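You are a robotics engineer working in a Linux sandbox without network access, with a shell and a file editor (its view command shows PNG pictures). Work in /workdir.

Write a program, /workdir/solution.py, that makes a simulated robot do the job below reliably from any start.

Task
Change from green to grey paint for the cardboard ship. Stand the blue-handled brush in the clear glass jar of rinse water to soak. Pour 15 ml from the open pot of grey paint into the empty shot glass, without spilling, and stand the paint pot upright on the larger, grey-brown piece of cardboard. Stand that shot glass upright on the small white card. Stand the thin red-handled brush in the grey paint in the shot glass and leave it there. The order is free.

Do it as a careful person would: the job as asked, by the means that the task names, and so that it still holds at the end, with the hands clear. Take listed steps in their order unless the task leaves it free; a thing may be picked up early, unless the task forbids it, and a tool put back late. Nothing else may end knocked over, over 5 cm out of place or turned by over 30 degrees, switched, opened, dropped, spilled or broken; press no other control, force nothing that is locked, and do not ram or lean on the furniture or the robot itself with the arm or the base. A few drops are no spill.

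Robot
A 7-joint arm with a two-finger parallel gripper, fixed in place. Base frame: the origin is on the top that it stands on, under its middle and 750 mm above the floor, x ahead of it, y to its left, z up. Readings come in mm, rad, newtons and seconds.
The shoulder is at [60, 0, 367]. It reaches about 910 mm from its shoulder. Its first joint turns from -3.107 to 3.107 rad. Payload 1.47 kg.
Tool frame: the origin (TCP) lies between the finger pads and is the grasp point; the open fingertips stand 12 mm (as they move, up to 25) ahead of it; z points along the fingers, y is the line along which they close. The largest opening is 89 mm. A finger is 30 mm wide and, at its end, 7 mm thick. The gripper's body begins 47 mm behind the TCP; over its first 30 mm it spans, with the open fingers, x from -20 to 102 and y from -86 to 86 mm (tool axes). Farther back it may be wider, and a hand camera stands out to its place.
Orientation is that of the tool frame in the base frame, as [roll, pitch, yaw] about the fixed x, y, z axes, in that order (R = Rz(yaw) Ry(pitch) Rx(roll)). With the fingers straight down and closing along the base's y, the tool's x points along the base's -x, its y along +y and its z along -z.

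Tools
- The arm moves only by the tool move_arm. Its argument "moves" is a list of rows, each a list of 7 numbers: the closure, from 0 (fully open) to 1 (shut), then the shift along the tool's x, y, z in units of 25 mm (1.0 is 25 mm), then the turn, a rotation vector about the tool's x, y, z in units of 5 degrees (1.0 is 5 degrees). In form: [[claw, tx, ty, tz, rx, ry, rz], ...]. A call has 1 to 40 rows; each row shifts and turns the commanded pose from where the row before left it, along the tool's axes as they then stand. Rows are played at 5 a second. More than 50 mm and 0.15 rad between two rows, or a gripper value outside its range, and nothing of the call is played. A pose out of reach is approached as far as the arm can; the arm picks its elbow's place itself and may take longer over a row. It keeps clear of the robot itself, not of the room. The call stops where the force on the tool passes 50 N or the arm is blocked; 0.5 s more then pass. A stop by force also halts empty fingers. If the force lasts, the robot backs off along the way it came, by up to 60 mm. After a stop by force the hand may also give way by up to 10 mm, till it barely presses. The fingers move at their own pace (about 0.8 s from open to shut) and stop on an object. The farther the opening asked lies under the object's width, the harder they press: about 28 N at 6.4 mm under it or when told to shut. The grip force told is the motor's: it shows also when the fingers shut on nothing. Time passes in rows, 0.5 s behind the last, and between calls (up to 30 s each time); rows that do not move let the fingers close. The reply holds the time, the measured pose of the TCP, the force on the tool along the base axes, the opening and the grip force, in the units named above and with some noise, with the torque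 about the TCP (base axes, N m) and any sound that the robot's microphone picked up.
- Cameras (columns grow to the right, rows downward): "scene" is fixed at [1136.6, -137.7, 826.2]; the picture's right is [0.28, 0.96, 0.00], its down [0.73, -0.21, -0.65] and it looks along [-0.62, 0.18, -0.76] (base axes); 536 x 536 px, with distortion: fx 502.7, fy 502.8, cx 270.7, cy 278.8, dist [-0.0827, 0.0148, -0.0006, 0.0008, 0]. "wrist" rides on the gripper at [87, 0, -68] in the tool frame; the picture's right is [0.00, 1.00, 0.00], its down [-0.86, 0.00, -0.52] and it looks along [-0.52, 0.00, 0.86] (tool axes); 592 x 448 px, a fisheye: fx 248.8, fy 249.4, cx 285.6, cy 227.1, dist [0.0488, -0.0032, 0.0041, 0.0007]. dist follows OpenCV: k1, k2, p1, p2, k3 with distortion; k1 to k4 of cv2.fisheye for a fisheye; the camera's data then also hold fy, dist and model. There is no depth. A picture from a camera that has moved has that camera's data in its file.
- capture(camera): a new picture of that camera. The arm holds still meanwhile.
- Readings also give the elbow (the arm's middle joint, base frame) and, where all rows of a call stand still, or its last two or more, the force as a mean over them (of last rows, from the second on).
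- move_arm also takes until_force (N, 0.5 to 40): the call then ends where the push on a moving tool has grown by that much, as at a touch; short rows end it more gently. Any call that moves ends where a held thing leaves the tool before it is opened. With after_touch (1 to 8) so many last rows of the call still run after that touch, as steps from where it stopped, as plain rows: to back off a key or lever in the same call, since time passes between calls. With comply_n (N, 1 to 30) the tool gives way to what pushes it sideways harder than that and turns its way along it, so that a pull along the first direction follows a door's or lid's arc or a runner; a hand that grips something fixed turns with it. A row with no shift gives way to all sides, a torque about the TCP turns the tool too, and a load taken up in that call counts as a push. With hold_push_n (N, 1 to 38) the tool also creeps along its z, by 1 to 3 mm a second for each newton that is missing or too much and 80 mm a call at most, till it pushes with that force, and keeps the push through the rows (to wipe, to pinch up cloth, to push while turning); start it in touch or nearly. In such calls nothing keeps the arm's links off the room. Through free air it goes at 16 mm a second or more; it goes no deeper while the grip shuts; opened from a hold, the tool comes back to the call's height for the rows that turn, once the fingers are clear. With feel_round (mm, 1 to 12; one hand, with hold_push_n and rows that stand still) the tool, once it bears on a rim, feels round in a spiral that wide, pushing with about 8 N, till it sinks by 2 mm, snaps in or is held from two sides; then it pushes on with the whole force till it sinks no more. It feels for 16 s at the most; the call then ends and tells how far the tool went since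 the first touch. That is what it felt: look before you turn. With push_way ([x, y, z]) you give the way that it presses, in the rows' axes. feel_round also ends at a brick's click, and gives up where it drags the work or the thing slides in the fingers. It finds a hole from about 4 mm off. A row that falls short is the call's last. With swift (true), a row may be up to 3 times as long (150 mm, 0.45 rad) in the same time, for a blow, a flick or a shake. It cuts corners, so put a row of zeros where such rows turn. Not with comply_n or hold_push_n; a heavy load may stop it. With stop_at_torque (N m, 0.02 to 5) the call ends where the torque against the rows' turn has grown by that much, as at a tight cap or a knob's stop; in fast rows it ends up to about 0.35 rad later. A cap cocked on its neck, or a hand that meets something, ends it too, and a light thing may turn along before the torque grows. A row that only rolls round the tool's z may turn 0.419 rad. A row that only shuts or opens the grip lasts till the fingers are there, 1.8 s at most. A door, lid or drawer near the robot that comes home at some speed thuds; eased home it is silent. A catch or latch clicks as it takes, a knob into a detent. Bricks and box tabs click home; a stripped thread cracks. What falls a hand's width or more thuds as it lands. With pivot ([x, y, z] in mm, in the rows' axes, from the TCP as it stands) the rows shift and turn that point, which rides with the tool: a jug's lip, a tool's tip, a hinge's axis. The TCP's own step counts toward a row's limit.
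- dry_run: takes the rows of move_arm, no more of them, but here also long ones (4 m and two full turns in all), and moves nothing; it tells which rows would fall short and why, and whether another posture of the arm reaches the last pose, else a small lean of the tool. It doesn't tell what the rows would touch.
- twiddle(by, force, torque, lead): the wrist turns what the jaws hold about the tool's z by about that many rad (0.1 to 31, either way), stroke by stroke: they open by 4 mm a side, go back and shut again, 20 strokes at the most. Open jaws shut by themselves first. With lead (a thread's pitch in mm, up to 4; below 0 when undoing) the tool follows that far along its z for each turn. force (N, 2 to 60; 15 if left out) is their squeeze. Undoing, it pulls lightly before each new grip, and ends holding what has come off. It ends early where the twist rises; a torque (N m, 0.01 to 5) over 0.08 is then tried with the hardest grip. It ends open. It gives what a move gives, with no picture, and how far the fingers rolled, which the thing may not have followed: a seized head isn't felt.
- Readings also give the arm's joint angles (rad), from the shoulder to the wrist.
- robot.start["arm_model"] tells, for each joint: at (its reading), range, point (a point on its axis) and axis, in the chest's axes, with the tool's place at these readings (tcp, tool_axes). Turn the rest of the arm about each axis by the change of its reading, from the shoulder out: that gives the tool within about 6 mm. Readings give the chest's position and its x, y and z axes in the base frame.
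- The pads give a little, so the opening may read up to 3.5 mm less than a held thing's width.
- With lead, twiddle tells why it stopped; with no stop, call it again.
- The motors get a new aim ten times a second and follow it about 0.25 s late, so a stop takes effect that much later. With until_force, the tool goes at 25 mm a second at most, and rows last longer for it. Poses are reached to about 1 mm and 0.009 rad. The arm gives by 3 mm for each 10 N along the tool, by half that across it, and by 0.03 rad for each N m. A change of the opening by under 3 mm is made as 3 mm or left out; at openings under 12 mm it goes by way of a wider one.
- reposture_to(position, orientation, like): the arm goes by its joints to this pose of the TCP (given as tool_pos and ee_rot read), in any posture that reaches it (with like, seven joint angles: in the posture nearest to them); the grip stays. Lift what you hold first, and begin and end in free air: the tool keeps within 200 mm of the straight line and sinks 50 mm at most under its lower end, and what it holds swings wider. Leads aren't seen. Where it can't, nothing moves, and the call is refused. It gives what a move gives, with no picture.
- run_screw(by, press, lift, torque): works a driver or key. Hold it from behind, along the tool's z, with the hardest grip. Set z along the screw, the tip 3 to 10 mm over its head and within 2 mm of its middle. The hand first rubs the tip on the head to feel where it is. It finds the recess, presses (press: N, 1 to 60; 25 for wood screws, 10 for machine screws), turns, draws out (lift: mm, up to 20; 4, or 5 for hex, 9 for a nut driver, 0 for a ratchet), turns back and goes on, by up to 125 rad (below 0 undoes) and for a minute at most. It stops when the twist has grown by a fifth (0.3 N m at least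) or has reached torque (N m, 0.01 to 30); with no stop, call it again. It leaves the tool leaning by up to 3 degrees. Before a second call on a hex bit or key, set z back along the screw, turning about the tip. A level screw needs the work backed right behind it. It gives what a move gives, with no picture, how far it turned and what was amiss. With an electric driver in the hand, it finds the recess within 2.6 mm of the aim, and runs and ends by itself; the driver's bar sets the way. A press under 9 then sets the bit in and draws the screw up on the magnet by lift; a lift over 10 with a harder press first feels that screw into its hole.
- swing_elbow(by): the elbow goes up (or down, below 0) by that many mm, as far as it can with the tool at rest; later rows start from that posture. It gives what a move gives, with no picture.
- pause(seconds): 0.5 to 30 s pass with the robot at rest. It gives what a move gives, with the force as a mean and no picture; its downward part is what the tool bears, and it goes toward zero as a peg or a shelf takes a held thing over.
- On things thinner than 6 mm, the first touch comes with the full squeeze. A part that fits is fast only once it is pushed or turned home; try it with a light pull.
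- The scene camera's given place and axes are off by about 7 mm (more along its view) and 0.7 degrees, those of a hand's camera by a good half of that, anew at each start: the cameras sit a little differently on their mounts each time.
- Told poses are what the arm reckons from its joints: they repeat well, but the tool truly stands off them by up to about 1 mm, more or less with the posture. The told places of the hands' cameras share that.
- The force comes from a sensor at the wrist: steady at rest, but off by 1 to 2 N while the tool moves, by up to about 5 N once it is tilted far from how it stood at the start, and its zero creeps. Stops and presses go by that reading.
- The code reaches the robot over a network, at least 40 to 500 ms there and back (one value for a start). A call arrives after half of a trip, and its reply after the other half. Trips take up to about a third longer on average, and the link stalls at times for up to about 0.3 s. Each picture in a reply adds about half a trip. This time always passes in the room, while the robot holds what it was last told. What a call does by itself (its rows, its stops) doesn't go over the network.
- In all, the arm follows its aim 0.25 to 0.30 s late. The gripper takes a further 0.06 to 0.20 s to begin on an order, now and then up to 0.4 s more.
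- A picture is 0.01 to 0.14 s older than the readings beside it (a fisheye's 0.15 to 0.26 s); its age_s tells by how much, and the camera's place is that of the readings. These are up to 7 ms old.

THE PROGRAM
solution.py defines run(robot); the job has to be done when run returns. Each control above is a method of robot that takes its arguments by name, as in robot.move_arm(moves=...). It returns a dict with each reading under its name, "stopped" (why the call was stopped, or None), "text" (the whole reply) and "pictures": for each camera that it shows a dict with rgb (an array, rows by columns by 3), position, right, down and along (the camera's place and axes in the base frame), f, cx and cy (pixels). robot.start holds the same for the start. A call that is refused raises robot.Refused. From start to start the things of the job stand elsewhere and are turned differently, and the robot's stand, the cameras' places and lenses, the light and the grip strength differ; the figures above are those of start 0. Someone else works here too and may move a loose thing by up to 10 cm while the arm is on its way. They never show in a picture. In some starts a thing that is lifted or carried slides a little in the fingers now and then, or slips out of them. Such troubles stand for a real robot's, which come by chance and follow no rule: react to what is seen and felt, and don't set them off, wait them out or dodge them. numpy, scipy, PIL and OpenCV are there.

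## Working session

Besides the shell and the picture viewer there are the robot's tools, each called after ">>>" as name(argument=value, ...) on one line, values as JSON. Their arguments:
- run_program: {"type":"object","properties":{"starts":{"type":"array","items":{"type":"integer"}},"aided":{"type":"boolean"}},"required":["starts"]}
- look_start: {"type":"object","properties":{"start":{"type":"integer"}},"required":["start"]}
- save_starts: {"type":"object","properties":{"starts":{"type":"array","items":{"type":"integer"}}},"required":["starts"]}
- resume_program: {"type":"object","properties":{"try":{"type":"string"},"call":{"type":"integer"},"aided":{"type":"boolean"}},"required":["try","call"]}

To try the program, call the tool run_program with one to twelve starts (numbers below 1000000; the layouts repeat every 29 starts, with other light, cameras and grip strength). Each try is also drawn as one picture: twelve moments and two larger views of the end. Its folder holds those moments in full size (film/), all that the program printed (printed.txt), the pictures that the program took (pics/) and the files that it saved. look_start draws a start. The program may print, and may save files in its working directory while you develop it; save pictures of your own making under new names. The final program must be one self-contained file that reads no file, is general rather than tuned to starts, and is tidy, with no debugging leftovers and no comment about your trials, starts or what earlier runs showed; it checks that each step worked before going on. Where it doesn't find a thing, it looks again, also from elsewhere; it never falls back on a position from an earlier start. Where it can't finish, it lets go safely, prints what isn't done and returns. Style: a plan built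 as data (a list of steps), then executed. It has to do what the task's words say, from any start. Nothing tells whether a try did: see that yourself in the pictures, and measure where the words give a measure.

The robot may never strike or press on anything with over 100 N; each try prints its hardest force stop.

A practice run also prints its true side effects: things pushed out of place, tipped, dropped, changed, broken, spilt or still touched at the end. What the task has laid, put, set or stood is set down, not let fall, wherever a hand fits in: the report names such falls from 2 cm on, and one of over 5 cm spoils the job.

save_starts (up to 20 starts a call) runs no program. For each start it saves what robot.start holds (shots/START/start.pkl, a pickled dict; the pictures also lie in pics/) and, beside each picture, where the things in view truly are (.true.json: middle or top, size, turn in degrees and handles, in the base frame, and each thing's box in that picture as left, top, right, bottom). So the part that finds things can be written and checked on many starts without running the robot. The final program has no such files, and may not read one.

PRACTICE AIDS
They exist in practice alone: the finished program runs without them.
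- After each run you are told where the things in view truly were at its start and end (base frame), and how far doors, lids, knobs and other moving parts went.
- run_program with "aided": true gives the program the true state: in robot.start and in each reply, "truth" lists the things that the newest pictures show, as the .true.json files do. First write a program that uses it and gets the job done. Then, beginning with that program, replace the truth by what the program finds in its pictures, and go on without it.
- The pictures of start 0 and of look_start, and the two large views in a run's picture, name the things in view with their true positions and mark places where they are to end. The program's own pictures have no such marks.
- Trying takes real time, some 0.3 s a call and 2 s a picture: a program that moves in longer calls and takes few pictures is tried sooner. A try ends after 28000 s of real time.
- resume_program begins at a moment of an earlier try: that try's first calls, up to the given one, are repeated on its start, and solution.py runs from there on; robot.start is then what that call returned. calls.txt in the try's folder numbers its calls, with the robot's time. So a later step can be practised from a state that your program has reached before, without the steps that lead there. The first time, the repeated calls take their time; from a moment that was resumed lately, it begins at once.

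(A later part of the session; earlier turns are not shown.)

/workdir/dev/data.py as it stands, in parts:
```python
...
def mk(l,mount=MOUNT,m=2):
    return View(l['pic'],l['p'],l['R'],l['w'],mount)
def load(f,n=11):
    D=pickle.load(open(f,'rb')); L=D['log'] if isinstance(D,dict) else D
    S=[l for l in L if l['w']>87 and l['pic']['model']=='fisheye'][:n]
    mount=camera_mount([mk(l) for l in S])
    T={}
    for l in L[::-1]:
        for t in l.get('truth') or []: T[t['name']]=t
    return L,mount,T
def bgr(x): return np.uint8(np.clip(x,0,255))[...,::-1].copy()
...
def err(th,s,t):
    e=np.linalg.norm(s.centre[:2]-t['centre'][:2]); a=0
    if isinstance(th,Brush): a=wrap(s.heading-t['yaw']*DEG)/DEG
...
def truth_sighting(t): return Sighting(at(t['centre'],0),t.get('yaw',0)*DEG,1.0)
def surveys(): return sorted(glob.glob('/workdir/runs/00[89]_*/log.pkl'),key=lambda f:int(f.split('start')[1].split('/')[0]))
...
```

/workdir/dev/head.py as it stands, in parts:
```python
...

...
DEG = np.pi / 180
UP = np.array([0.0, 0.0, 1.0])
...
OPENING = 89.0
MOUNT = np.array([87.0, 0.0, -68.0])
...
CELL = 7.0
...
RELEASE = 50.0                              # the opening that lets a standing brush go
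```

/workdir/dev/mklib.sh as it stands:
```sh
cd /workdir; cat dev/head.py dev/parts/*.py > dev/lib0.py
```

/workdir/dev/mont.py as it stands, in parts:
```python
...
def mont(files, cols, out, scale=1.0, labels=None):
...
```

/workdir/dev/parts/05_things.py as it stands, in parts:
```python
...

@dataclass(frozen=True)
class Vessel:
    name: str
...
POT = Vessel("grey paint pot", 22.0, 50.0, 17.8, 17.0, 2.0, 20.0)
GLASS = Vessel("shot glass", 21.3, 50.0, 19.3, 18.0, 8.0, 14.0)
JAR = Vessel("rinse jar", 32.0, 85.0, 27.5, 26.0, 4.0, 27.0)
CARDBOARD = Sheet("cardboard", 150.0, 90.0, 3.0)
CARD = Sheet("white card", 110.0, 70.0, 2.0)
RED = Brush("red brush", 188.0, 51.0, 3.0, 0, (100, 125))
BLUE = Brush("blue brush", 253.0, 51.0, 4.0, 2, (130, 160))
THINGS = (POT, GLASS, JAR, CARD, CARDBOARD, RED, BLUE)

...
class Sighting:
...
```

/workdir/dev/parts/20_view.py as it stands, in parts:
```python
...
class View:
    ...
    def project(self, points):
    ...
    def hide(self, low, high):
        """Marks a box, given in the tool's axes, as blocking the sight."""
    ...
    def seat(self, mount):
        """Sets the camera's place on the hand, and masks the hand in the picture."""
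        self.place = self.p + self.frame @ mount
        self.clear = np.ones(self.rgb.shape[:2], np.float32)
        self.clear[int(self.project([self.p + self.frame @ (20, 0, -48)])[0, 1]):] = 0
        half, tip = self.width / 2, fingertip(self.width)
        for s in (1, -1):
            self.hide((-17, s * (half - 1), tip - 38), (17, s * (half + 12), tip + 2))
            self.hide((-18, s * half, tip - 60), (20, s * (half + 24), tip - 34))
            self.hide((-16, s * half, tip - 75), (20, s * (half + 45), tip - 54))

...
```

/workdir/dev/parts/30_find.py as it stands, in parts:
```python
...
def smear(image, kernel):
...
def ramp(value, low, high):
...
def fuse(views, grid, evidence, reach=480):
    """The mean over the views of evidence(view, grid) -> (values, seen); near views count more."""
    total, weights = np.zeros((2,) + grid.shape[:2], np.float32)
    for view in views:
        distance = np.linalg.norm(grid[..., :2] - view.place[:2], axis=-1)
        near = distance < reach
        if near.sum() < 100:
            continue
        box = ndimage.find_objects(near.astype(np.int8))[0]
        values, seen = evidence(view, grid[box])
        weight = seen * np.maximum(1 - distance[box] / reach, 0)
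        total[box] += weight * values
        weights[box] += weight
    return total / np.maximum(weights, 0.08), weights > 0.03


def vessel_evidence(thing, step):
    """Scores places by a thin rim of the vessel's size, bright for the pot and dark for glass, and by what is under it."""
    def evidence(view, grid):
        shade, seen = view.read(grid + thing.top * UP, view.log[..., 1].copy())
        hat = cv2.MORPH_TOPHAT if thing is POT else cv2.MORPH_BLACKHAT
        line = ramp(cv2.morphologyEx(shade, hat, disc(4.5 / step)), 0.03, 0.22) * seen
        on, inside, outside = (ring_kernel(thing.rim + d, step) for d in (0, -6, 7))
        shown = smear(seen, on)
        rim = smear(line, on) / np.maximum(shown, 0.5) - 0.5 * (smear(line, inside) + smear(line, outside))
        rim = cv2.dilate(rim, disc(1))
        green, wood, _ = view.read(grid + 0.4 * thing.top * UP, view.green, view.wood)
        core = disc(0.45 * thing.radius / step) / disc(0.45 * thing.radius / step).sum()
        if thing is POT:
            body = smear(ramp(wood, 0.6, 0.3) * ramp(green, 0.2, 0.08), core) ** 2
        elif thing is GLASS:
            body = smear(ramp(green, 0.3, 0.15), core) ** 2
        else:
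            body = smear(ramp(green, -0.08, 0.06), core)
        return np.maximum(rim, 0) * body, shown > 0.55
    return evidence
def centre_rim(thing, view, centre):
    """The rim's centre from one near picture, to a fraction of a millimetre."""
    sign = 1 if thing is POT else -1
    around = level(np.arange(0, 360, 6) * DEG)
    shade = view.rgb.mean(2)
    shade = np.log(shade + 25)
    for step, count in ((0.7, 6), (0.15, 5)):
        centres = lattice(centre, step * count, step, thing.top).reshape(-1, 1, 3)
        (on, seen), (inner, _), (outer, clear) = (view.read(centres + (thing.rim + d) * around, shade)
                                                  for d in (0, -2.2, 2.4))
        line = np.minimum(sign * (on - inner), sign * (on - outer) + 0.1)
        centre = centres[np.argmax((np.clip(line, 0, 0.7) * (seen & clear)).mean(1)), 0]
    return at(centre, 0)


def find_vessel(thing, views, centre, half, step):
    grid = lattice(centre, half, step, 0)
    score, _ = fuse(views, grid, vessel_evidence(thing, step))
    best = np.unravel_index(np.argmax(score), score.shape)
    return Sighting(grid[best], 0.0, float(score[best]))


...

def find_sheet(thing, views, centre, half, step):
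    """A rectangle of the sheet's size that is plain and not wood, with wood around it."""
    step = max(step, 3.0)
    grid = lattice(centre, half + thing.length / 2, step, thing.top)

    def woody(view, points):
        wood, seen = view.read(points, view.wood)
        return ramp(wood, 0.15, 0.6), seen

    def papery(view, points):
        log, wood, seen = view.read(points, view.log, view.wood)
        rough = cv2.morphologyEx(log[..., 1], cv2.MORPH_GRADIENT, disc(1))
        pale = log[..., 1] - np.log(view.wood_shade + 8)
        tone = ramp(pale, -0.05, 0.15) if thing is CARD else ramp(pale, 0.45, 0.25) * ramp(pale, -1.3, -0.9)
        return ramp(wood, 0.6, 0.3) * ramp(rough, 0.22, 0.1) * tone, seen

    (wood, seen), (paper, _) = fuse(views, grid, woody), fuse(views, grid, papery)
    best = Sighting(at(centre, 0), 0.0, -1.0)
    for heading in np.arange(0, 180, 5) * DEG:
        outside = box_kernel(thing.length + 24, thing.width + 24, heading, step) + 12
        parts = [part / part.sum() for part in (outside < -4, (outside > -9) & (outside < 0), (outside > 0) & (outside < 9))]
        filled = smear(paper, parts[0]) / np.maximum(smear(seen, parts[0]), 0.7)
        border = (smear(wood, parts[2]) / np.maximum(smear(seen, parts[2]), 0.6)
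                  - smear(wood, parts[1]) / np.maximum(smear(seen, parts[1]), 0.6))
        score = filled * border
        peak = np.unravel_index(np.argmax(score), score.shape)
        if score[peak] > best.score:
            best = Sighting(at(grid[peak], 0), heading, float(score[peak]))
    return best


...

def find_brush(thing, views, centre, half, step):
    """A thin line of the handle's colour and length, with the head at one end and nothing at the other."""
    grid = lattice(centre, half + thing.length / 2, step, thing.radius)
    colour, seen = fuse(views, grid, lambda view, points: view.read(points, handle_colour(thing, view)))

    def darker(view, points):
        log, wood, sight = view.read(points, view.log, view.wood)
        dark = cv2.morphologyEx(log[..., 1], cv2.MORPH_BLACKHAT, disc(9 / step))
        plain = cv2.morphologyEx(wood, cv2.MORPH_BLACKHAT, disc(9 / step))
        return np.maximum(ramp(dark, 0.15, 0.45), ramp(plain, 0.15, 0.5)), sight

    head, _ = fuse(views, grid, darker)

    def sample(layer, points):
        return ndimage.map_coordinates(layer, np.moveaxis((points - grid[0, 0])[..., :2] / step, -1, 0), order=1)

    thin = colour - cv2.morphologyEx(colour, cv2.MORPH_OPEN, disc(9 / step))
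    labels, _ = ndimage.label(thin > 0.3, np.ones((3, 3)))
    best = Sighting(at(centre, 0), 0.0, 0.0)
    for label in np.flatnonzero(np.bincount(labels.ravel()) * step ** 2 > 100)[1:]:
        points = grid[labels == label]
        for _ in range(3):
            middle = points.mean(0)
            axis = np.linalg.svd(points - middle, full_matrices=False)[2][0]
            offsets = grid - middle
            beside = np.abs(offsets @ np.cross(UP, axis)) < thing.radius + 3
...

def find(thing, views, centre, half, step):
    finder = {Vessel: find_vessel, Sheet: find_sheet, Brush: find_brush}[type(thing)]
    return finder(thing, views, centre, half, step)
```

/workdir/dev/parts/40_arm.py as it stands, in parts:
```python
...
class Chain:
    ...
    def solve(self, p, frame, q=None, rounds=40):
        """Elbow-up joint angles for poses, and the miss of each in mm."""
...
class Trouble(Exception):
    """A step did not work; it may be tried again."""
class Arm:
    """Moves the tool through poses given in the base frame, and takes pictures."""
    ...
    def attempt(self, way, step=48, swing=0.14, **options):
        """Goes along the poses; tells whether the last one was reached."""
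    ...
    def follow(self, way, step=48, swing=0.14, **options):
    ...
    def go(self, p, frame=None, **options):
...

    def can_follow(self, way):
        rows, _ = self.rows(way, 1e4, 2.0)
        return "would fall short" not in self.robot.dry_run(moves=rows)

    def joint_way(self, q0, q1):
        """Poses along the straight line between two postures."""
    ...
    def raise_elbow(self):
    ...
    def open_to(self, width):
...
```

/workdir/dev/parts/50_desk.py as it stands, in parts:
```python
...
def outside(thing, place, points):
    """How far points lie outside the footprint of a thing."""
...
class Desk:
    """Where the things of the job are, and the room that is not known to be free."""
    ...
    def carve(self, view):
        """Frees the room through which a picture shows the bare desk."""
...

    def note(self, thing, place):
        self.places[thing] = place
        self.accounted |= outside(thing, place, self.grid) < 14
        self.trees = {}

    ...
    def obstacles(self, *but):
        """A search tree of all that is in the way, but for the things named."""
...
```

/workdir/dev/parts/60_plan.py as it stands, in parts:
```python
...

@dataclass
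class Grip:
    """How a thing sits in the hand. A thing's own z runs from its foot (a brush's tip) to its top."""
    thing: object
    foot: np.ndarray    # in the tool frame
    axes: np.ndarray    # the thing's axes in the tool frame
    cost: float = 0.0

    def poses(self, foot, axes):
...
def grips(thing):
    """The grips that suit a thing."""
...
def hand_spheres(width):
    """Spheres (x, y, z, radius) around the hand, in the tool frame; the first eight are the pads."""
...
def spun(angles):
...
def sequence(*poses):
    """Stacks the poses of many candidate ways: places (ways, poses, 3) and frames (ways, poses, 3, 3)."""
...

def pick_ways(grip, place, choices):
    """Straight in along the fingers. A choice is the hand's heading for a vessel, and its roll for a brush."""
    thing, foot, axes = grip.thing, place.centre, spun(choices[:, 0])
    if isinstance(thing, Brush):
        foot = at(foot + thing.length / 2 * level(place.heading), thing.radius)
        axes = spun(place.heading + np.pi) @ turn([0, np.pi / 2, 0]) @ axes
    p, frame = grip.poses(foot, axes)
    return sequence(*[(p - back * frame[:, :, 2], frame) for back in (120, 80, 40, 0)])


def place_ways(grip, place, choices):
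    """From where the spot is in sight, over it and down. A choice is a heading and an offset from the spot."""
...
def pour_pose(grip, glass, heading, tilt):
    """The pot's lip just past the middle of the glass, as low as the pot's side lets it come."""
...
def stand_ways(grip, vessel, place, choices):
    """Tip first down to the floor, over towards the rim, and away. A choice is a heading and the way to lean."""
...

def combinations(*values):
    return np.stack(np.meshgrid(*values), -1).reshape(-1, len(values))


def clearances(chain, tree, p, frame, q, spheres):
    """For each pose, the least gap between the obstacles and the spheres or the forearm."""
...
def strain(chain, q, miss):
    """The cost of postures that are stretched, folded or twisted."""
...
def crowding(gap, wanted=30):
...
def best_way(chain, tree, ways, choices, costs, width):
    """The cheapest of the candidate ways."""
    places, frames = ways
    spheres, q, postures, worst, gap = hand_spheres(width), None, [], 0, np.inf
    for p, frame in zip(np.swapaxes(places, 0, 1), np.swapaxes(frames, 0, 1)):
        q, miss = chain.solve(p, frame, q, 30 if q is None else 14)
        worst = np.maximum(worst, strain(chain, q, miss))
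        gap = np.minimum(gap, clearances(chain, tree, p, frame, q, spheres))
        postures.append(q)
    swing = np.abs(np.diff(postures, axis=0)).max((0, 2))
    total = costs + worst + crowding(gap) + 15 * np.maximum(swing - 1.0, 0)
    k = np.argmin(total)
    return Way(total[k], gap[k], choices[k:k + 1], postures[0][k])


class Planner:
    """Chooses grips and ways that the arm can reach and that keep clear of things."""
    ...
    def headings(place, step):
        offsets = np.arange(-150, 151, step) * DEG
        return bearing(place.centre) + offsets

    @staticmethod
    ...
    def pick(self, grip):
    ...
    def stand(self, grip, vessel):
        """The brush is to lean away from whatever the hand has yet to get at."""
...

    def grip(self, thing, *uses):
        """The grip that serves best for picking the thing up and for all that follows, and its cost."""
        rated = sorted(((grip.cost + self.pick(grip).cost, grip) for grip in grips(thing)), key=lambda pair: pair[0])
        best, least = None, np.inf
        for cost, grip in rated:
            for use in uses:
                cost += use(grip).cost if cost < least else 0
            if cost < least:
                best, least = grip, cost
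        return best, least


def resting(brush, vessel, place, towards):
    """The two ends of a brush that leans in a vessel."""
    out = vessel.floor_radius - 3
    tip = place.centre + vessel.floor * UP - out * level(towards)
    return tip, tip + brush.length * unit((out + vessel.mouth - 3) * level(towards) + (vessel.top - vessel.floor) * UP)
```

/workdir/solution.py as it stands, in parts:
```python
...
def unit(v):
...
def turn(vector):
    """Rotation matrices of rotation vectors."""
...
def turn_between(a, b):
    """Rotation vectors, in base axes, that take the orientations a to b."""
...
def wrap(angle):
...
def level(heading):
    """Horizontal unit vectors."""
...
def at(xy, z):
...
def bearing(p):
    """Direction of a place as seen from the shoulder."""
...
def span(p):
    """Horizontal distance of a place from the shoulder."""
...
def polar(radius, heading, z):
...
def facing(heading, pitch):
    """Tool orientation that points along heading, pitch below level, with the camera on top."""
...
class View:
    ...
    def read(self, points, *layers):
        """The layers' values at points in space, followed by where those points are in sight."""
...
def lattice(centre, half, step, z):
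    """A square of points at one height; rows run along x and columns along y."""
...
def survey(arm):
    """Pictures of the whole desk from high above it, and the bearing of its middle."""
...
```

```bash
cd /workdir/dev; python3 - <<'E'
s=open('parts/60_plan.py').read()
s=s.replace("""        offsets = np.arange(-150, 151, step) * DEG
        return bearing(place.centre) + offsets
""","""        return bearing(place.centre) + np.arange(-(150 // step), 150 // step + 1) * step * DEG
""")
s=s.replace("""@dataclass
class Way:
    cost: float
    gap: float
    choice: np.ndarray
    q: np.ndarray       # the posture in which it begins
""","""@dataclass
class Way:
    cost: float
    gap: float
    choice: np.ndarray
    start: tuple        # the pose in which it begins
    q: np.ndarray       # and the posture
""")
s=s.replace("choices[k:k + 1], postures[0][k])","choices[k:k + 1], (places[k, 0], frames[k, 0]), postures[0][k])")
s=s.replace('''def pick_ways(''','''def only(ways):
    """The poses of a single way."""
    return list(zip(ways[0][0], ways[1][0]))


def pick_ways(''')
s=s.replace('''    def grip(self, thing, *uses):''','''    def route(self, arm, way, grip):
        """Poses that lead up, across and down to the start of a way, no higher than is needed."""
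        p, frame = way.start
        spheres = hand_spheres(arm.width)
        tree = self.desk.obstacles(*([grip.thing] if grip else []))
        if grip:
            spheres = np.vstack([spheres, grip.spheres()])
        best, least = None, np.inf
        for height in np.arange(100, 501, 40):
            ends = np.array([at(arm.p, max(height, arm.p[2])), at(p, max(height, p[2]))])
            (first, last), _ = self.chain.solve(ends, np.array([arm.frame, frame]), np.array([arm.q, way.q]), 20)
            if grip and isinstance(grip.thing, Vessel):
                across = level_way(ends[0], arm.frame, ends[1], frame)
            else:
                across = arm.joint_way(first, last)
            poses = [(ends[0], arm.frame), *across, (ends[1], frame)]
            places, frames = map(np.array, zip(*poses))
            q, miss = self.chain.solve(places, frames, np.linspace(first, last, len(poses)), 20)
            lowest = (places[:, None, 2] + frames[:, 2] @ spheres[:, :3].T - spheres[:, 3]).min()
            cost = (crowding(clearances(self.chain, tree, places, frames, q, spheres).min() - 10, 45) + 0.03 * height
                    + 0.5 * max(JAR.top + 10 - lowest, 0) + 0.3 * strain(self.chain, q, miss).max())
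            if cost < least:
                best, least = poses + [(p, frame)], cost
        return best

    def grip(self, thing, *uses):''')
s=s.replace('''def combinations(''','''def level_way(p0, frame0, p1, frame1):
    """Poses on an arc about the shoulder, with the hand turning only about the vertical."""
    slants = [wrap(np.arctan2(frame[1, 2], frame[0, 2]) - bearing(p)) for p, frame in ((p0, frame0), (p1, frame1))]
    swing, spin = bearing(p1) - bearing(p0), slants[1] - slants[0]
    rest = turn_between(spun(swing + spin) @ frame0, frame1)
    count = 2 + int(max(np.linalg.norm(p1 - p0) / 40, abs(swing + spin) / 0.12))
    return [(polar(span(p0) + t * (span(p1) - span(p0)), bearing(p0) + t * swing, p0[2] + t * (p1[2] - p0[2])),
             spun((t - 1) * (swing + spin)) @ turn(t * rest) @ spun(swing + spin) @ frame0)
            for t in np.linspace(0, 1, count + 1)[1:-1]]


def combinations(''')
s=s.replace("""                best, least = grip, cost
        return best, least
""","""                best, least = grip, cost
        return best, least

    def pouring_place(self, pot_grip):
        \"\"\"Where the glass is, if it can be poured into there, or else a free spot on the bare desk.\"\"\"
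        here = self.desk.places[GLASS]
        staying = self.pour(pot_grip, here).cost
        if staying < 20:
            return here
        spots = self.desk.grid[::3, ::3][ndimage.binary_erosion(self.desk.top, iterations=9)[::3, ::3]]
        spots = spots[(span(spots) > 400) & (span(spots) < 640)]
        room = np.minimum.reduce([self.desk.obstacles(GLASS).query(spots + 10 * UP)[0] - 20]
                                 + [outside(sheet, self.desk.places[sheet], spots) + 25 for sheet in (CARD, CARDBOARD)])
        order = np.argsort(0.03 * np.linalg.norm(spots - here.centre, axis=1) - np.minimum(room, 110))
        glass_grip, rated = grips(GLASS)[3], [(staying, here)]
        for k in order[:40:4]:
            spot = Sighting(spots[k], 0.0, 1.0)
            rated.append((10 + crowding(room[k] - 20) + self.pour(pot_grip, spot).cost + self.place(glass_grip, spot).cost, spot))
        return min(rated, key=lambda pair: pair[0])[1]
""")
open('parts/60_plan.py','w').write(s)

s=open('parts/50_desk.py').read()
s=s.replace("""    def note(self, thing, place):
        self.places[thing] = place
""","""    def may_hold(self, thing, points):
        \"\"\"Whether the thing can be at these points: on the desk, and not where another vessel is.\"\"\"
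        cells = np.moveaxis((points - self.grid[0, 0])[..., :2] / CELL, -1, 0)
        free = ndimage.map_coordinates(self.top, cells, order=0) & (span(points) > 110)
        for other, place in self.places.items():
            if isinstance(thing, Vessel) and isinstance(other, Vessel) and other is not thing:
                free &= outside(other, place, points) > 8
        return free

    def note(self, thing, place):
        if isinstance(thing, Vessel):
            place.centre[2] = sum(sheet.top for sheet in (CARD, CARDBOARD)
                                  if outside(sheet, self.places[sheet], place.centre) < 0)
        self.places[thing] = place
""")
open('parts/50_desk.py','w').write(s)

s=open('parts/05_things.py').read()
s=s.replace("THINGS = (POT, GLASS, JAR, CARD, CARDBOARD, RED, BLUE)","THINGS = (CARD, CARDBOARD, POT, JAR, GLASS, RED, BLUE)")
s=s.replace("""@dataclass(frozen=True)
class Vessel""","""@dataclass(frozen=True, eq=False)
class Vessel""")
open('parts/05_things.py','w').write(s)

s=open('parts/30_find.py').read()
s=s.replace("""def find_vessel(thing, views, centre, half, step):
    grid = lattice(centre, half, step, 0)
    score, _ = fuse(views, grid, vessel_evidence(thing, step))
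    best = np.unravel_index(np.argmax(score), score.shape)
    return Sighting(grid[best], 0.0, float(score[best]))
""","""def find_vessel(thing, views, centre, half, step, may_hold):
    grid = lattice(centre, half + 2 * thing.radius, step, centre[2])
    score = fuse(views, grid, vessel_evidence(thing, step))[0] * may_hold(thing, grid)
    best = np.unravel_index(np.argmax(score), score.shape)
    return Sighting(centre_rim(thing, views[0], grid[best]) if len(views) == 1 else grid[best], 0.0, float(score[best]))
""")
s=s.replace("centres = lattice(centre, step * count, step, thing.top).reshape(-1, 1, 3)","centres = lattice(centre, step * count, step, centre[2]).reshape(-1, 1, 3)")
s=s.replace("(view.read(centres + (thing.rim + d) * around, shade)","(view.read(centres + thing.top * UP + (thing.rim + d) * around, shade)")
s=s.replace("    return at(centre, 0)\n\n\ndef find_vessel","    return centre\n\n\ndef find_vessel")
s=s.replace("def find_sheet(thing, views, centre, half, step):","def find_sheet(thing, views, centre, half, step, may_hold):")
s=s.replace("    best = Sighting(at(centre, 0), 0.0, -1.0)\n","    best, possible = Sighting(at(centre, 0), 0.0, -1.0), may_hold(thing, grid)\n")
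s=s.replace("score = filled * border\n","score = filled * border * possible\n")
s=s.replace("def find_brush(thing, views, centre, half, step):","def find_brush(thing, views, centre, half, step, may_hold):")
s=s.replace("ndimage.label(thin > 0.3, np.ones((3, 3)))","ndimage.label((thin > 0.3) & may_hold(thing, grid), np.ones((3, 3)))")
s=s.replace("""def find(thing, views, centre, half, step):""","""def find(thing, views, centre, half, step, may_hold):""").replace("return finder(thing, views, centre, half, step)","return finder(thing, views, centre, half, step, may_hold)")
open('parts/30_find.py','w').write(s)

s=open('parts/40_arm.py').read()
s=s.replace('''    def can_follow(''','''    def touch(self, p, force):
        """Creeps towards a place; tells whether something was met on the way."""
        self.attempt([(p, self.aim[1])], step=1.5, until_force=force)
        return bool(self.stopped)

    def can_follow(''')
open('parts/40_arm.py','w').write(s)
E
cat > parts/70_job.py <<'E'
# ---------------------------------------------------------------- the steps

def shifted(thing, before, after):
    """How far the farthest part of a thing has come."""
    distance = np.linalg.norm((after.centre - before.centre)[:2])
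    if isinstance(thing, Vessel):
        return distance
    folds = 2 if isinstance(thing, Sheet) else 1
    return distance + thing.length / 2 * abs(wrap(folds * (after.heading - before.heading))) / folds


class Job:
    """The steps of the job. Each raises Trouble where it did not work, and may then be run again."""

    def __init__(self, robot):
        self.arm, self.desk, self.planner, self.grip = Arm(robot), None, None, None

    def find_things(self):
        views, heading = survey(self.arm)
        self.desk = Desk(views, heading)
        self.planner = Planner(self.arm.chain, self.desk)
        for thing in THINGS:
            place = find(thing, views, polar(430, heading, 0), 520, 2.0, self.desk.may_hold)
            if place.score < SURE:
                raise Trouble(f"the {thing.name} is not in sight")
            self.desk.note(thing, place)

    def look(self):
        view = self.arm.look()
        self.desk.carve(view)
        return view

    def spot(self, thing, views):
        """Notes where the pictures show the thing, and tells whether they do."""
        place = find(thing, views, self.desk.places[thing].centre, 115, 1.5, self.desk.may_hold)
        print('  spot', thing.name, round(place.score, 2), round(shifted(thing, self.desk.places[thing], place), 1), DEV(thing, place))
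        if place.score >= SURE:
            self.desk.note(thing, place)
        return place.score >= SURE

    def search(self, thing):
        """Looks for a thing from above, from one side after another."""
        centre, views = self.desk.places[thing].centre, []
        for aside in (0, 90, -90):
            self.travel(self.planner.viewpoint(centre + aside * level(bearing(centre) + np.pi / 2), self.grip))
            views.append(self.look())
            if self.spot(thing, views):
                return
        raise Trouble(f"the {thing.name} is not in sight")

    def travel(self, way):
        liquid = self.grip and isinstance(self.grip.thing, Vessel)
        print('  way', round(way.cost), round(min(way.gap, 99)), way.q.round(1), end=' ')
        self.arm.follow(self.planner.route(self.arm, way, self.grip), step=30 if liquid else 48)
        print(self.arm.q.round(1))
        self.arm.raise_elbow()

    def come_to(self, thing, plan):
        """Goes to the start of a planned way and looks; plans anew until the thing is where the plan has it."""
        for _ in range(4):
            before, way = self.desk.places[thing], plan()
            self.travel(way)
            if not self.spot(thing, [self.look()]):
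                self.search(thing)
            elif shifted(thing, before, self.desk.places[thing]) < 20:
                return way
        raise Trouble(f"the {thing.name} is not where the hand expects it")

    def take(self, thing, *uses):
        """Picks a thing up, with a grip that suits what is to be done with it."""
        if self.grip:
            return
        arm, grip = self.arm, None

        def plan():
            nonlocal grip
            grip = self.planner.grip(thing, *uses)[0]
            return self.planner.pick(grip)

        arm.open_to(thing.gape)
        way = self.come_to(thing, plan)
        poses = only(pick_ways(grip, self.desk.places[thing], way.choice))
        p, frame = poses[-1]
        if isinstance(thing, Vessel):
            arm.follow(poses[:-1])
            arm.go(p, step=15)
        else:
            arm.follow(poses[:-1] + [(p + 8 * UP, frame)], step=30)
            touched = arm.touch(p - 5 * UP, 3)
            print('  touch', touched, (arm.p - p).round(1), arm.width)
            arm.go(at(p, arm.p[2] + 2.5))
        arm.open_to(0)
        self.grip = grip
        print('  grip', arm.width, (arm.p - p).round(1), DEVG(self))
        arm.go(arm.aim[0] + 50 * UP, step=12)
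        self.look()
        print('  lifted', arm.width, DEVG(self))

    def let_go(self, opening):
        self.arm.open_to(opening)
        self.grip = None

    def set_down(self, spot, sheet=None):
        """Stands the vessel in the hand on a spot, or on a sheet wherever that now lies."""
        arm, grip = self.arm, self.grip
        if sheet:
            way = self.come_to(sheet, lambda: self.planner.place(grip, self.desk.places[sheet], sheet))
            spot = Sighting(at(self.desk.places[sheet].centre, sheet.top), 0.0, 1.0)
        else:
            way = self.planner.place(grip, spot)
            self.travel(way)
        poses = only(place_ways(grip, spot, way.choice))
        p, frame = poses[-1]
        arm.follow(poses[1:-1] + [(p + 10 * UP, frame)], step=20)
        print('  before down', DEVG(self))
        touched = arm.touch(p - 8 * UP, 3)
        print('  touch', touched, (arm.p - p).round(1))
        self.desk.note(grip.thing, Sighting(arm.p + arm.frame @ grip.foot, 0.0, 1.0))
        self.let_go(grip.thing.gape)
        arm.go(arm.p - 120 * frame[:, 2], step=25)
        self.spot(grip.thing, [self.look()])

    def stand_on(self, vessel, sheet):
        self.take(vessel, lambda grip: self.planner.place(grip, self.desk.places[sheet], sheet))
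        self.set_down(None, sheet)

    def ready_glass(self):
        spot = self.planner.pouring_place(grips(POT)[1])
        if spot is not self.desk.places[GLASS]:
            self.take(GLASS, lambda grip: self.planner.place(grip, spot))
            self.set_down(spot)

    def pour(self, amount):
        arm, places = self.arm, self.desk.places
        self.take(POT, lambda grip: self.planner.pour(grip, places[GLASS]),
                  lambda grip: self.planner.place(grip, places[CARDBOARD], CARDBOARD))
        way = self.come_to(GLASS, lambda: self.planner.pour(self.grip, places[GLASS]))

        def tilt(start, end, swing):
            angles = np.linspace(start, end, 2 + int(abs(end - start) / 8))[1:] * DEG
            arm.follow([pour_pose(self.grip, places[GLASS], way.choice[0, 0], angle) for angle in angles], swing=swing)

        arm.go(*pour_pose(self.grip, places[GLASS], way.choice[0, 0], 0.0), step=25)
        tilt(0, 35, 0.1)
        self.look()
        for angle in (55, 65, 75):
            tilt(35, angle - 10, 0.08)
            tilt(angle - 10, angle, 0.02)
            arm.robot.pause(seconds=2)
            tilt(angle, 35, 0.1)
            self.look()
            print('  poured', angle, DEVG(self))
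        tilt(35, 0, 0.1)

    def stand_in(self, brush, vessel):
        arm, places = self.arm, self.desk.places
        self.take(brush, lambda grip: self.planner.stand(grip, vessel))
        self.search(vessel)
        way = self.planner.stand(self.grip, vessel)
        self.travel(way)
        hover, inside, leaning_, away = only(stand_ways(self.grip, vessel, places[vessel], way.choice))
        self.look()
        print('  hover', DEVG(self))
        arm.go(inside[0] + 12 * UP, step=12)
        touched = arm.touch(inside[0] - 6 * UP, 2.5)
        lift = (arm.p[2] - inside[0][2] + 2) * UP
        print('  touch', touched, (arm.p - inside[0]).round(1), DEVG(self))
        arm.follow([(inside[0] + lift, inside[1]), (leaning_[0] + lift, leaning_[1])], swing=0.05)
        self.look()
        self.let_go(RELEASE)
        self.desk.standing[brush] = resting(brush, vessel, places[vessel], way.choice[0, 1])
        self.desk.trees = {}
        arm.go(away[0] + lift, step=20)
        self.look()


PLAN = [
    ("find the things on the desk", Job.find_things, ()),
    ("have the shot glass where it can be poured into", Job.ready_glass, ()),
    ("pour 15 ml of grey paint into the shot glass", Job.pour, (15.0,)),
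    ("stand the paint pot on the cardboard", Job.stand_on, (POT, CARDBOARD)),
    ("stand the shot glass on the white card", Job.stand_on, (GLASS, CARD)),
    ("stand the blue brush in the rinse jar", Job.stand_in, (BLUE, JAR)),
    ("stand the red brush in the shot glass", Job.stand_in, (RED, GLASS)),
]


def run(robot):
    job = Job(robot)
    for label, step, arguments in PLAN:
        print(label)
        step(job, *arguments)
E
python3 - <<'E'
s=open('/workdir/dev/parts/60_plan.py').read()
s=s.replace('''    def route(self, arm, way, grip):''','''    def viewpoint(self, centre, grip):
        """A pose from which the camera has the place in the free part of its picture."""
        choices = combinations(self.headings(Sighting(centre, 0.0, 1.0), 30), np.array([50, 65, 80]) * DEG, (250, 310))
        frame = facing(choices[:, 0], choices[:, 1])
        if grip and isinstance(grip.thing, Vessel):
            frame = spun(choices[:, 0]) @ grip.axes.T
        sight = frame @ unit(np.array([-0.2, 0.0, 1.0]))
        p = centre + sight * (choices[:, 2] / sight[:, 2])[:, None] - frame @ MOUNT
        costs = 2 * (choices[:, 0] - bearing(centre)) ** 2 + 0.05 * choices[:, 2] + 10 * (1 + sight[:, 2])
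        return best_way(self.chain, self.desk.obstacles(*([grip.thing] if grip else [])), sequence((p, frame), (p - 30 * UP, frame)),
                        choices, costs, OPENING)

    def route(self, arm, way, grip):''')
open('/workdir/dev/parts/60_plan.py','w').write(s)
E
echo 'SURE = 0.3                                  # the least score of a sighting that is trusted' >> head.py
cat >> devlog.py <<'E'
NAME={POT:'grey paint pot',GLASS:'empty shot glass',JAR:'rinse jar',CARD:'white name card',CARDBOARD:'cardboard test panel',RED:'round paint brush',BLUE:'flat paint brush'}
def DEV(thing, place):
    t = TRUTH.get(NAME[thing])
    return '' if t is None else f"err {(place.centre[:2] - t['centre'][:2]).round(1)}"
def DEVG(job):
    g, a = job.grip, job.arm; t = TRUTH.get(NAME[g.thing])
    if t is None: return ''
    axis = a.frame @ g.axes[:, 2]; mid = a.p + a.frame @ g.foot + axis * (g.thing.top if isinstance(g.thing, Vessel) else g.thing.length) / 2
    tilt = np.arccos(axis[2]) / DEG; tilt = tilt if isinstance(g.thing, Vessel) else abs(90 - tilt)
    return f"inhand {((t['centre'] - mid) @ a.frame).round(1)} tilt {t['tilt']} vs {tilt:.0f}"
E
sed -i 's/^cd \/workdir; \(.*\)$/cd \/workdir; \1/' mk.sh; sh mk.sh; python3 -c "import ast;ast.parse(open('../solution.py').read())"
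```

```text
(no output)
```

>>> run_program(starts=[4], aided=true)

```text
start 4: the program ran to its end; ended at 120 s after 40 calls; force stops 0; side effects: none; picture: runs/011_start4/film.png
truly, at the start (base frame, mm): flat paint brush middle [537.0, -110.0, 4.0], turned -7.0 degrees; rinse jar middle [212.0, -225.0, 43.0], turned -94.0 degrees; grey paint pot middle [598.0, 95.0, 25.0], turned 167.0 degrees; empty shot glass middle [554.0, 19.0, 25.0], turned -28.0 degrees; cardboard test panel middle [472.0, 109.0, 1.0], turned 172.0 degrees; white name card middle [881.0, 90.0, 1.0], turned 148.0 degrees; round paint brush middle [313.0, -73.0, 3.0], turned -94.0 degrees; red flag middle [662.0, -234.0, 188.0], turned 174.0 degrees; cardboard ship middle [684.0, -235.0, 93.0], turned 174.0 degrees; gun turret middle [768.0, -233.0, 99.0], turned to 45.0 degrees (shut 0.0, open 70.0); shot glass of paint middle [724.0, -129.0, 25.0], turned 180.0 degrees; red paint pot cap middle [135.0, -210.0, 48.0], turned 180.0 degrees
truly, at the end (base frame, mm): flat paint brush middle [537.0, -110.0, 4.0], turned -7.0 degrees; rinse jar middle [212.0, -225.0, 43.0], turned -94.0 degrees; grey paint pot middle [598.0, 95.0, 25.0], turned 167.0 degrees; empty shot glass middle [554.0, 19.0, 25.0], turned -28.0 degrees; cardboard test panel middle [472.0, 109.0, 1.0], turned 172.0 degrees; white name card middle [881.0, 90.0, 1.0], turned 148.0 degrees; round paint brush middle [313.0, -73.0, 3.0], turned -94.0 degrees; dryer switch middle [-66.0, -215.0, 50.0], slid to -0.0 (shut 0.0, open 22.0); hair dryer middle [-23.0, -236.0, 28.0], turned 180.0 degrees; glue gun trigger middle [-290.0, -221.0, 14.0], slid to -0.0 (shut 0.0, open 11.0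); hot glue gun middle [-270.0, -217.0, 15.0], turned 180.0 degrees; red paint pot cap middle [135.0, -210.0, 48.0], turned 180.0 degrees; hair dryer cord middle [-71.0, -393.0, 8.0]; red paint pot middle [135.0, -210.0, 25.0], turned 180.0 degrees; glue gun cord middle [-308.0, -383.0, 8.0]; grey paint pot cap middle [150.0, -320.0, 6.0], turned 180.0 degrees
truly, parts that move: gun turret turns from 0 (shut) to 70 (open) degrees: 45 at the start, 45 to 45 on the way, 45 at the end; dryer switch slides from 0 (shut) to 22 (open) mm: -0 at the start, -0 to -0 on the way, -0 at the end; glue gun trigger slides from 0 (shut) to 11 (open) mm: -0 at the start, -0 to -0 on the way, -0 at the end; glue gun switch slides from 0 (shut) to 12 (open) mm: 0 at the start, 0 to 0 on the way, 0 at the end; hot glue stick in the gun slides from 0 (shut) to 46 (open) mm: 0 at the start, 0 to 0 on the way, 0 at the end
find the things on the desk
have the shot glass where it can be poured into
  way 400 -18 [-1.9 -0.  -0.   2.6 -0.2  1.   2.9] [-1.  -0.  -1.   2.6 -0.2  1.   2.9]
  spot shot glass 0.35 27.8 err [-640.5 -154. ]
  way 368 -16 [-1.4  0.1 -0.   2.8 -0.7  1.   2.9] [-0.8  0.1 -0.6  2.8 -0.6  1.   2.9]
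  spot shot glass 0.61 91.9 err [-620.3 -243.6]
  way 221 -7 [-2.6 -0.1  0.   2.8  0.7  0.8 -2.5] Traceback (most recent call last):
  File "solution.py", line 1214, in run
    try: _run(w)
         ~~~~^^^
  File "solution.py", line 1186, in run
    step(job, *arguments)
    ~~~~^^^^^^^^^^^^^^^^^
  File "solution.py", line 1124, in ready_glass
    self.take(GLASS, lambda grip: self.planner.place(grip, spot))
    ~~~~~~~~~^^^^^^^^^^^^^^^^^^^^^^^^^^^^^^^^^^^^^^^^^^^^^^^^^^^^
  File "solution.py", line 1075, in take
    way = self.come_to(thing, plan)
  File "solution.py", line 1056, in come_to
    self.travel(way)
    ~~~~~~~~~~~^^^^^
  File "solution.py", line 1048, in travel
    self.arm.follow(self.planner.route(self.arm, way, self.grip), step=30 if liquid else 48)
    ~~~~~~~~~~~~~~~^^^^^^^^^^^^^^^^^^^^^^^^^^^^^^^^^^^^^^^^^^^^^^^^^^^^^^^^^^^^^^^^^^^^^^^^^
  File "solution.py", line 498, in follow
    raise Trouble(f"the arm stopped short ({self.stopped or 'out of reach'})")
<run_path>.Trouble: the arm stopped short (out of reach)
cpu 42 calls 40 pics 13
```

```bash
cd /workdir/dev; python3 - <<'E'
s=open('parts/30_find.py').read()
s=s.replace("""    return total / np.maximum(weights, 0.08), weights > 0.03""","""    return total / np.maximum(weights, 0.3), weights > 0.1""")
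s=s.replace("""        return np.maximum(rim, 0) * body, shown > 0.55""","""        lit = smear(ramp(shade - np.log(view.wood_shade + 8), -1.2, -0.8) * seen, outside) / np.maximum(smear(seen, outside), 0.3)
        return np.maximum(rim, 0) * body * lit ** 2, shown > 0.55""")
open('parts/30_find.py','w').write(s)
E
sh mklib.sh; cat > t_find.py <<'E'
from data import *
import multiprocessing as mp
def one(f):
    L,mount,T=load(f); V=[mk(l,mount) for l in L[:11]]; o=''; t0=time.time()
    b=np.mean([bearing(v.p) for v in V[5:]]); d=Desk(V,b)
    for th in THINGS:
        t=T[NAME[th]]
        s=find(th,V,polar(430,b,0),520,2.0,d.may_hold); e,a=err(th,s,t)
        s2=find(th,V,polar(430,b,0),520,2.0,lambda th,P:d.may_hold(th,P)&(outside(th,truth_sighting(t),P)>15))
        d.note(th,s)
        o+=f' {th.name[:5]} {s.score:.2f}/{s2.score:.2f} {e:3.0f}{"!!" if e>8 or abs(a)>8 else "  "}|'
    return f.split('/')[-2][4:].ljust(8)+o
with mp.Pool(2) as p:
    for o in p.imap(one,sorted(sum([glob.glob(g) for g in sys.argv[1:]],[])) or surveys()): print(o,flush=True)
E
export OMP_NUM_THREADS=1; time python3 t_find.py
```

```text
start0   white 0.79/0.13   1  | cardb 0.73/0.20   1  | grey  0.46/0.17   1  | rinse 0.74/0.29   1  | shot  0.75/0.44   2  | red b 0.85/0.00   0  | blue  0.81/0.00   2  |
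start1   white 0.55/0.12   3  | cardb 0.74/0.19   5  | grey  0.44/0.15   2  | rinse 0.55/0.10   3  | shot  0.70/0.27   3  | red b 0.64/0.00   2  | blue  0.69/0.00   2  |
start2   white 0.63/0.29   2  | cardb 0.59/0.19   4  | grey  0.45/0.20   3  | rinse 0.65/0.09   4  | shot  0.67/0.49   2  | red b 0.71/0.00   3  | blue  0.74/0.00   2  |
start3   white 0.68/0.37   3  | cardb 0.53/0.19   5  | grey  0.42/0.16   1  | rinse 0.57/0.10   2  | shot  0.74/0.47   2  | red b 0.75/0.00   3  | blue  0.80/0.00   2  |
start4   white 0.79/0.16   3  | cardb 0.71/0.19   3  | grey  0.48/0.13   2  | rinse 0.56/0.11   2  | shot  0.63/0.34   0  | red b 0.51/0.00   1  | blue  0.68/0.00   1  |
start5   white 0.76/0.15   3  | cardb 0.69/0.19   1  | grey  0.45/0.26   2  | rinse 0.49/0.10   3  | shot  0.61/0.56   3  | red b 0.58/0.00   4  | blue  0.67/0.00   1  |
start6   white 0.74/0.18   3  | cardb 0.70/0.19   2  | grey  0.49/0.16   2  | rinse 0.72/0.07   3  | shot  0.78/0.38   2  | red b 0.59/0.00   5  | blue  0.83/0.00   3  |
start7   white 0.67/0.14   6  | cardb 0.71/0.18   5  | grey  0.53/0.17   4  | rinse 0.70/0.10   4  | shot  0.73/0.39   6  | red b 0.58/0.00   7  | blue  0.65/0.00   4  |
start8   white 0.72/0.13   5  | cardb 0.66/0.21   5  | grey  0.19/0.19   7  | rinse 0.57/0.31   3  | shot  0.77/0.43   7  | red b 0.00/0.00 288!!| blue  0.50/0.00   5  |
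start9   white 0.70/0.23   0  | cardb 0.45/0.20   3  | grey  0.54/0.20   3  | rinse 0.82/0.25   1  | shot  0.63/0.43   1  | red b 0.88/0.00   0  | blue  0.81/0.00   2  |
start10  white 0.64/0.13   3  | cardb 0.79/0.23   4  | grey  0.56/0.16   3  | rinse 0.57/0.20   3  | shot  0.78/0.42   5  | red b 0.75/0.00   1  | blue  0.83/0.00   5  |
start11  white 0.74/0.21   2  | cardb 0.54/0.23   5  | grey  0.42/0.19   3  | rinse 0.60/0.11   4  | shot  0.69/0.34   2  | red b 0.78/0.00   4  | blue  0.80/0.00   4  |
start12  white 0.57/0.14   4  | cardb 0.71/0.23   4  | grey  0.49/0.17   3  | rinse 0.74/0.19   2  | shot  0.56/0.35   5  | red b 0.63/0.00   5  | blue  0.76/0.00   2  |
start13  white 0.77/0.11   3  | cardb 0.75/0.21   2  | grey  0.56/0.24   3  | rinse 0.81/0.22   2  | shot  0.80/0.36   2  | red b 0.79/0.00   1  | blue  0.87/0.00   4  |
Still running in the background as job /tmp/bash_jobs.1000/7c35c3f1bc74 (pid 2762).
```

```bash
cd /workdir/dev; kill -- -$(cat /tmp/bash_jobs.1000/7c35c3f1bc74/pid); cat > t9.py <<'E'
from data import *
L,mount,T=load('../runs/009_start8/log.pkl'); V=[mk(l,mount) for l in L[:11]]
ims=[]
for th in (POT,RED):
  c=np.array(T[NAME[th]]['centre'])
  for v in sorted(V,key=lambda v:np.linalg.norm(v.place[:2]-c[:2]))[:5]:
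    g=lattice(c,115,1,50 if th is POT else 3); im,seen=v.read(g,v.rgb); im[~seen]*=np.float32([1,.5,1]); ims.append(bgr(im))
for f in ('009_start5','009_start2'):
  L,mount,T=load(f'../runs/{f}/log.pkl'); V=[mk(l,mount) for l in L[:11]]
  b=np.mean([bearing(v.p) for v in V[5:]]); d=Desk(V,b)
  for th in THINGS[:5]: d.note(th,truth_sighting(T[NAME[th]]))
  import cProfile
  s=find(GLASS,V,polar(430,b,0),520,2.0,lambda th,P:d.may_hold(th,P)&(outside(th,d.places[th],P)>15)); c=s.centre; print(s)
  for v in sorted(V,key=lambda v:np.linalg.norm(v.place[:2]-c[:2]))[:5]:
    g=lattice(c,57,.5,50); ims.append(bgr(v.read(g,v.rgb)[0]))
mont(ims,5,'../view/a.png')
for th in (CARD,GLASS,RED):
  t0=time.time(); find(th,V,polar(430,b,0),520,2.0,d.may_hold); print(time.time()-t0)
E
python3 t9.py
```

```text
Sighting(centre=array([ -97.2 , -323.92,    0.  ]), heading=0.0, score=0.563506007194519)
Sighting(centre=array([ -68.34, -304.45,    0.  ]), heading=0.0, score=0.48849183320999146)
9.572402715682983
3.292048931121826
1.048750400543213
```

View /workdir/view/a.png

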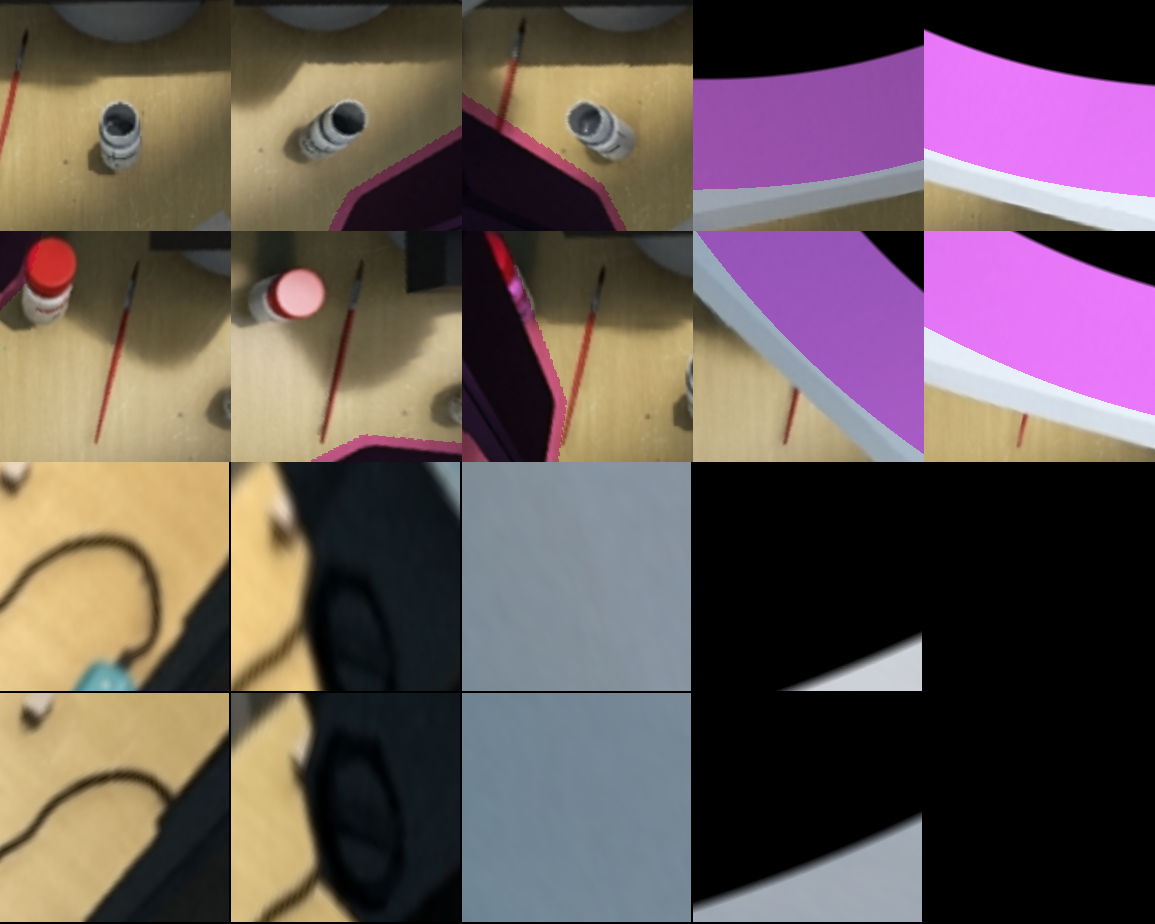

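```bash
cd /workdir/dev; python3 - <<'E'
s=open('parts/20_view.py').read()
s=s.replace("""        self.clear[int(self.project([self.p + self.frame @ (20, 0, -48)])[0, 1]):] = 0
""","""        self.hide((-20, -60, -64), (22, 60, -41))
        self.clear[int(self.project([self.p + self.frame @ (20, 0, -48)])[0, 1]):] = 0
""")
open('parts/20_view.py','w').write(s)
E
sh mklib.sh; cat > t9.py <<'E'
from data import *
ims=[]
for f,k in (('009_start8',2),('009_start5',6),('008_start20',6),('011_start4',11)):
  L,mount,T=load(f'../runs/{f}/log.pkl'); v=mk(L[k],mount); im=v.rgb.copy(); im[v.clear<.5]=im[v.clear<.5]*np.float32([.7,.4,.7])+(40,0,40); ims.append(bgr(im)); print(mount)
mont(ims,2,'../view/a.png')
E
python3 t9.py
```

```text
[ 83.34   2.49 -68.05]
[ 91.22  -1.86 -73.04]
[ 81.39  -5.49 -58.71]
[ 90.1   -2.34 -76.06]
```

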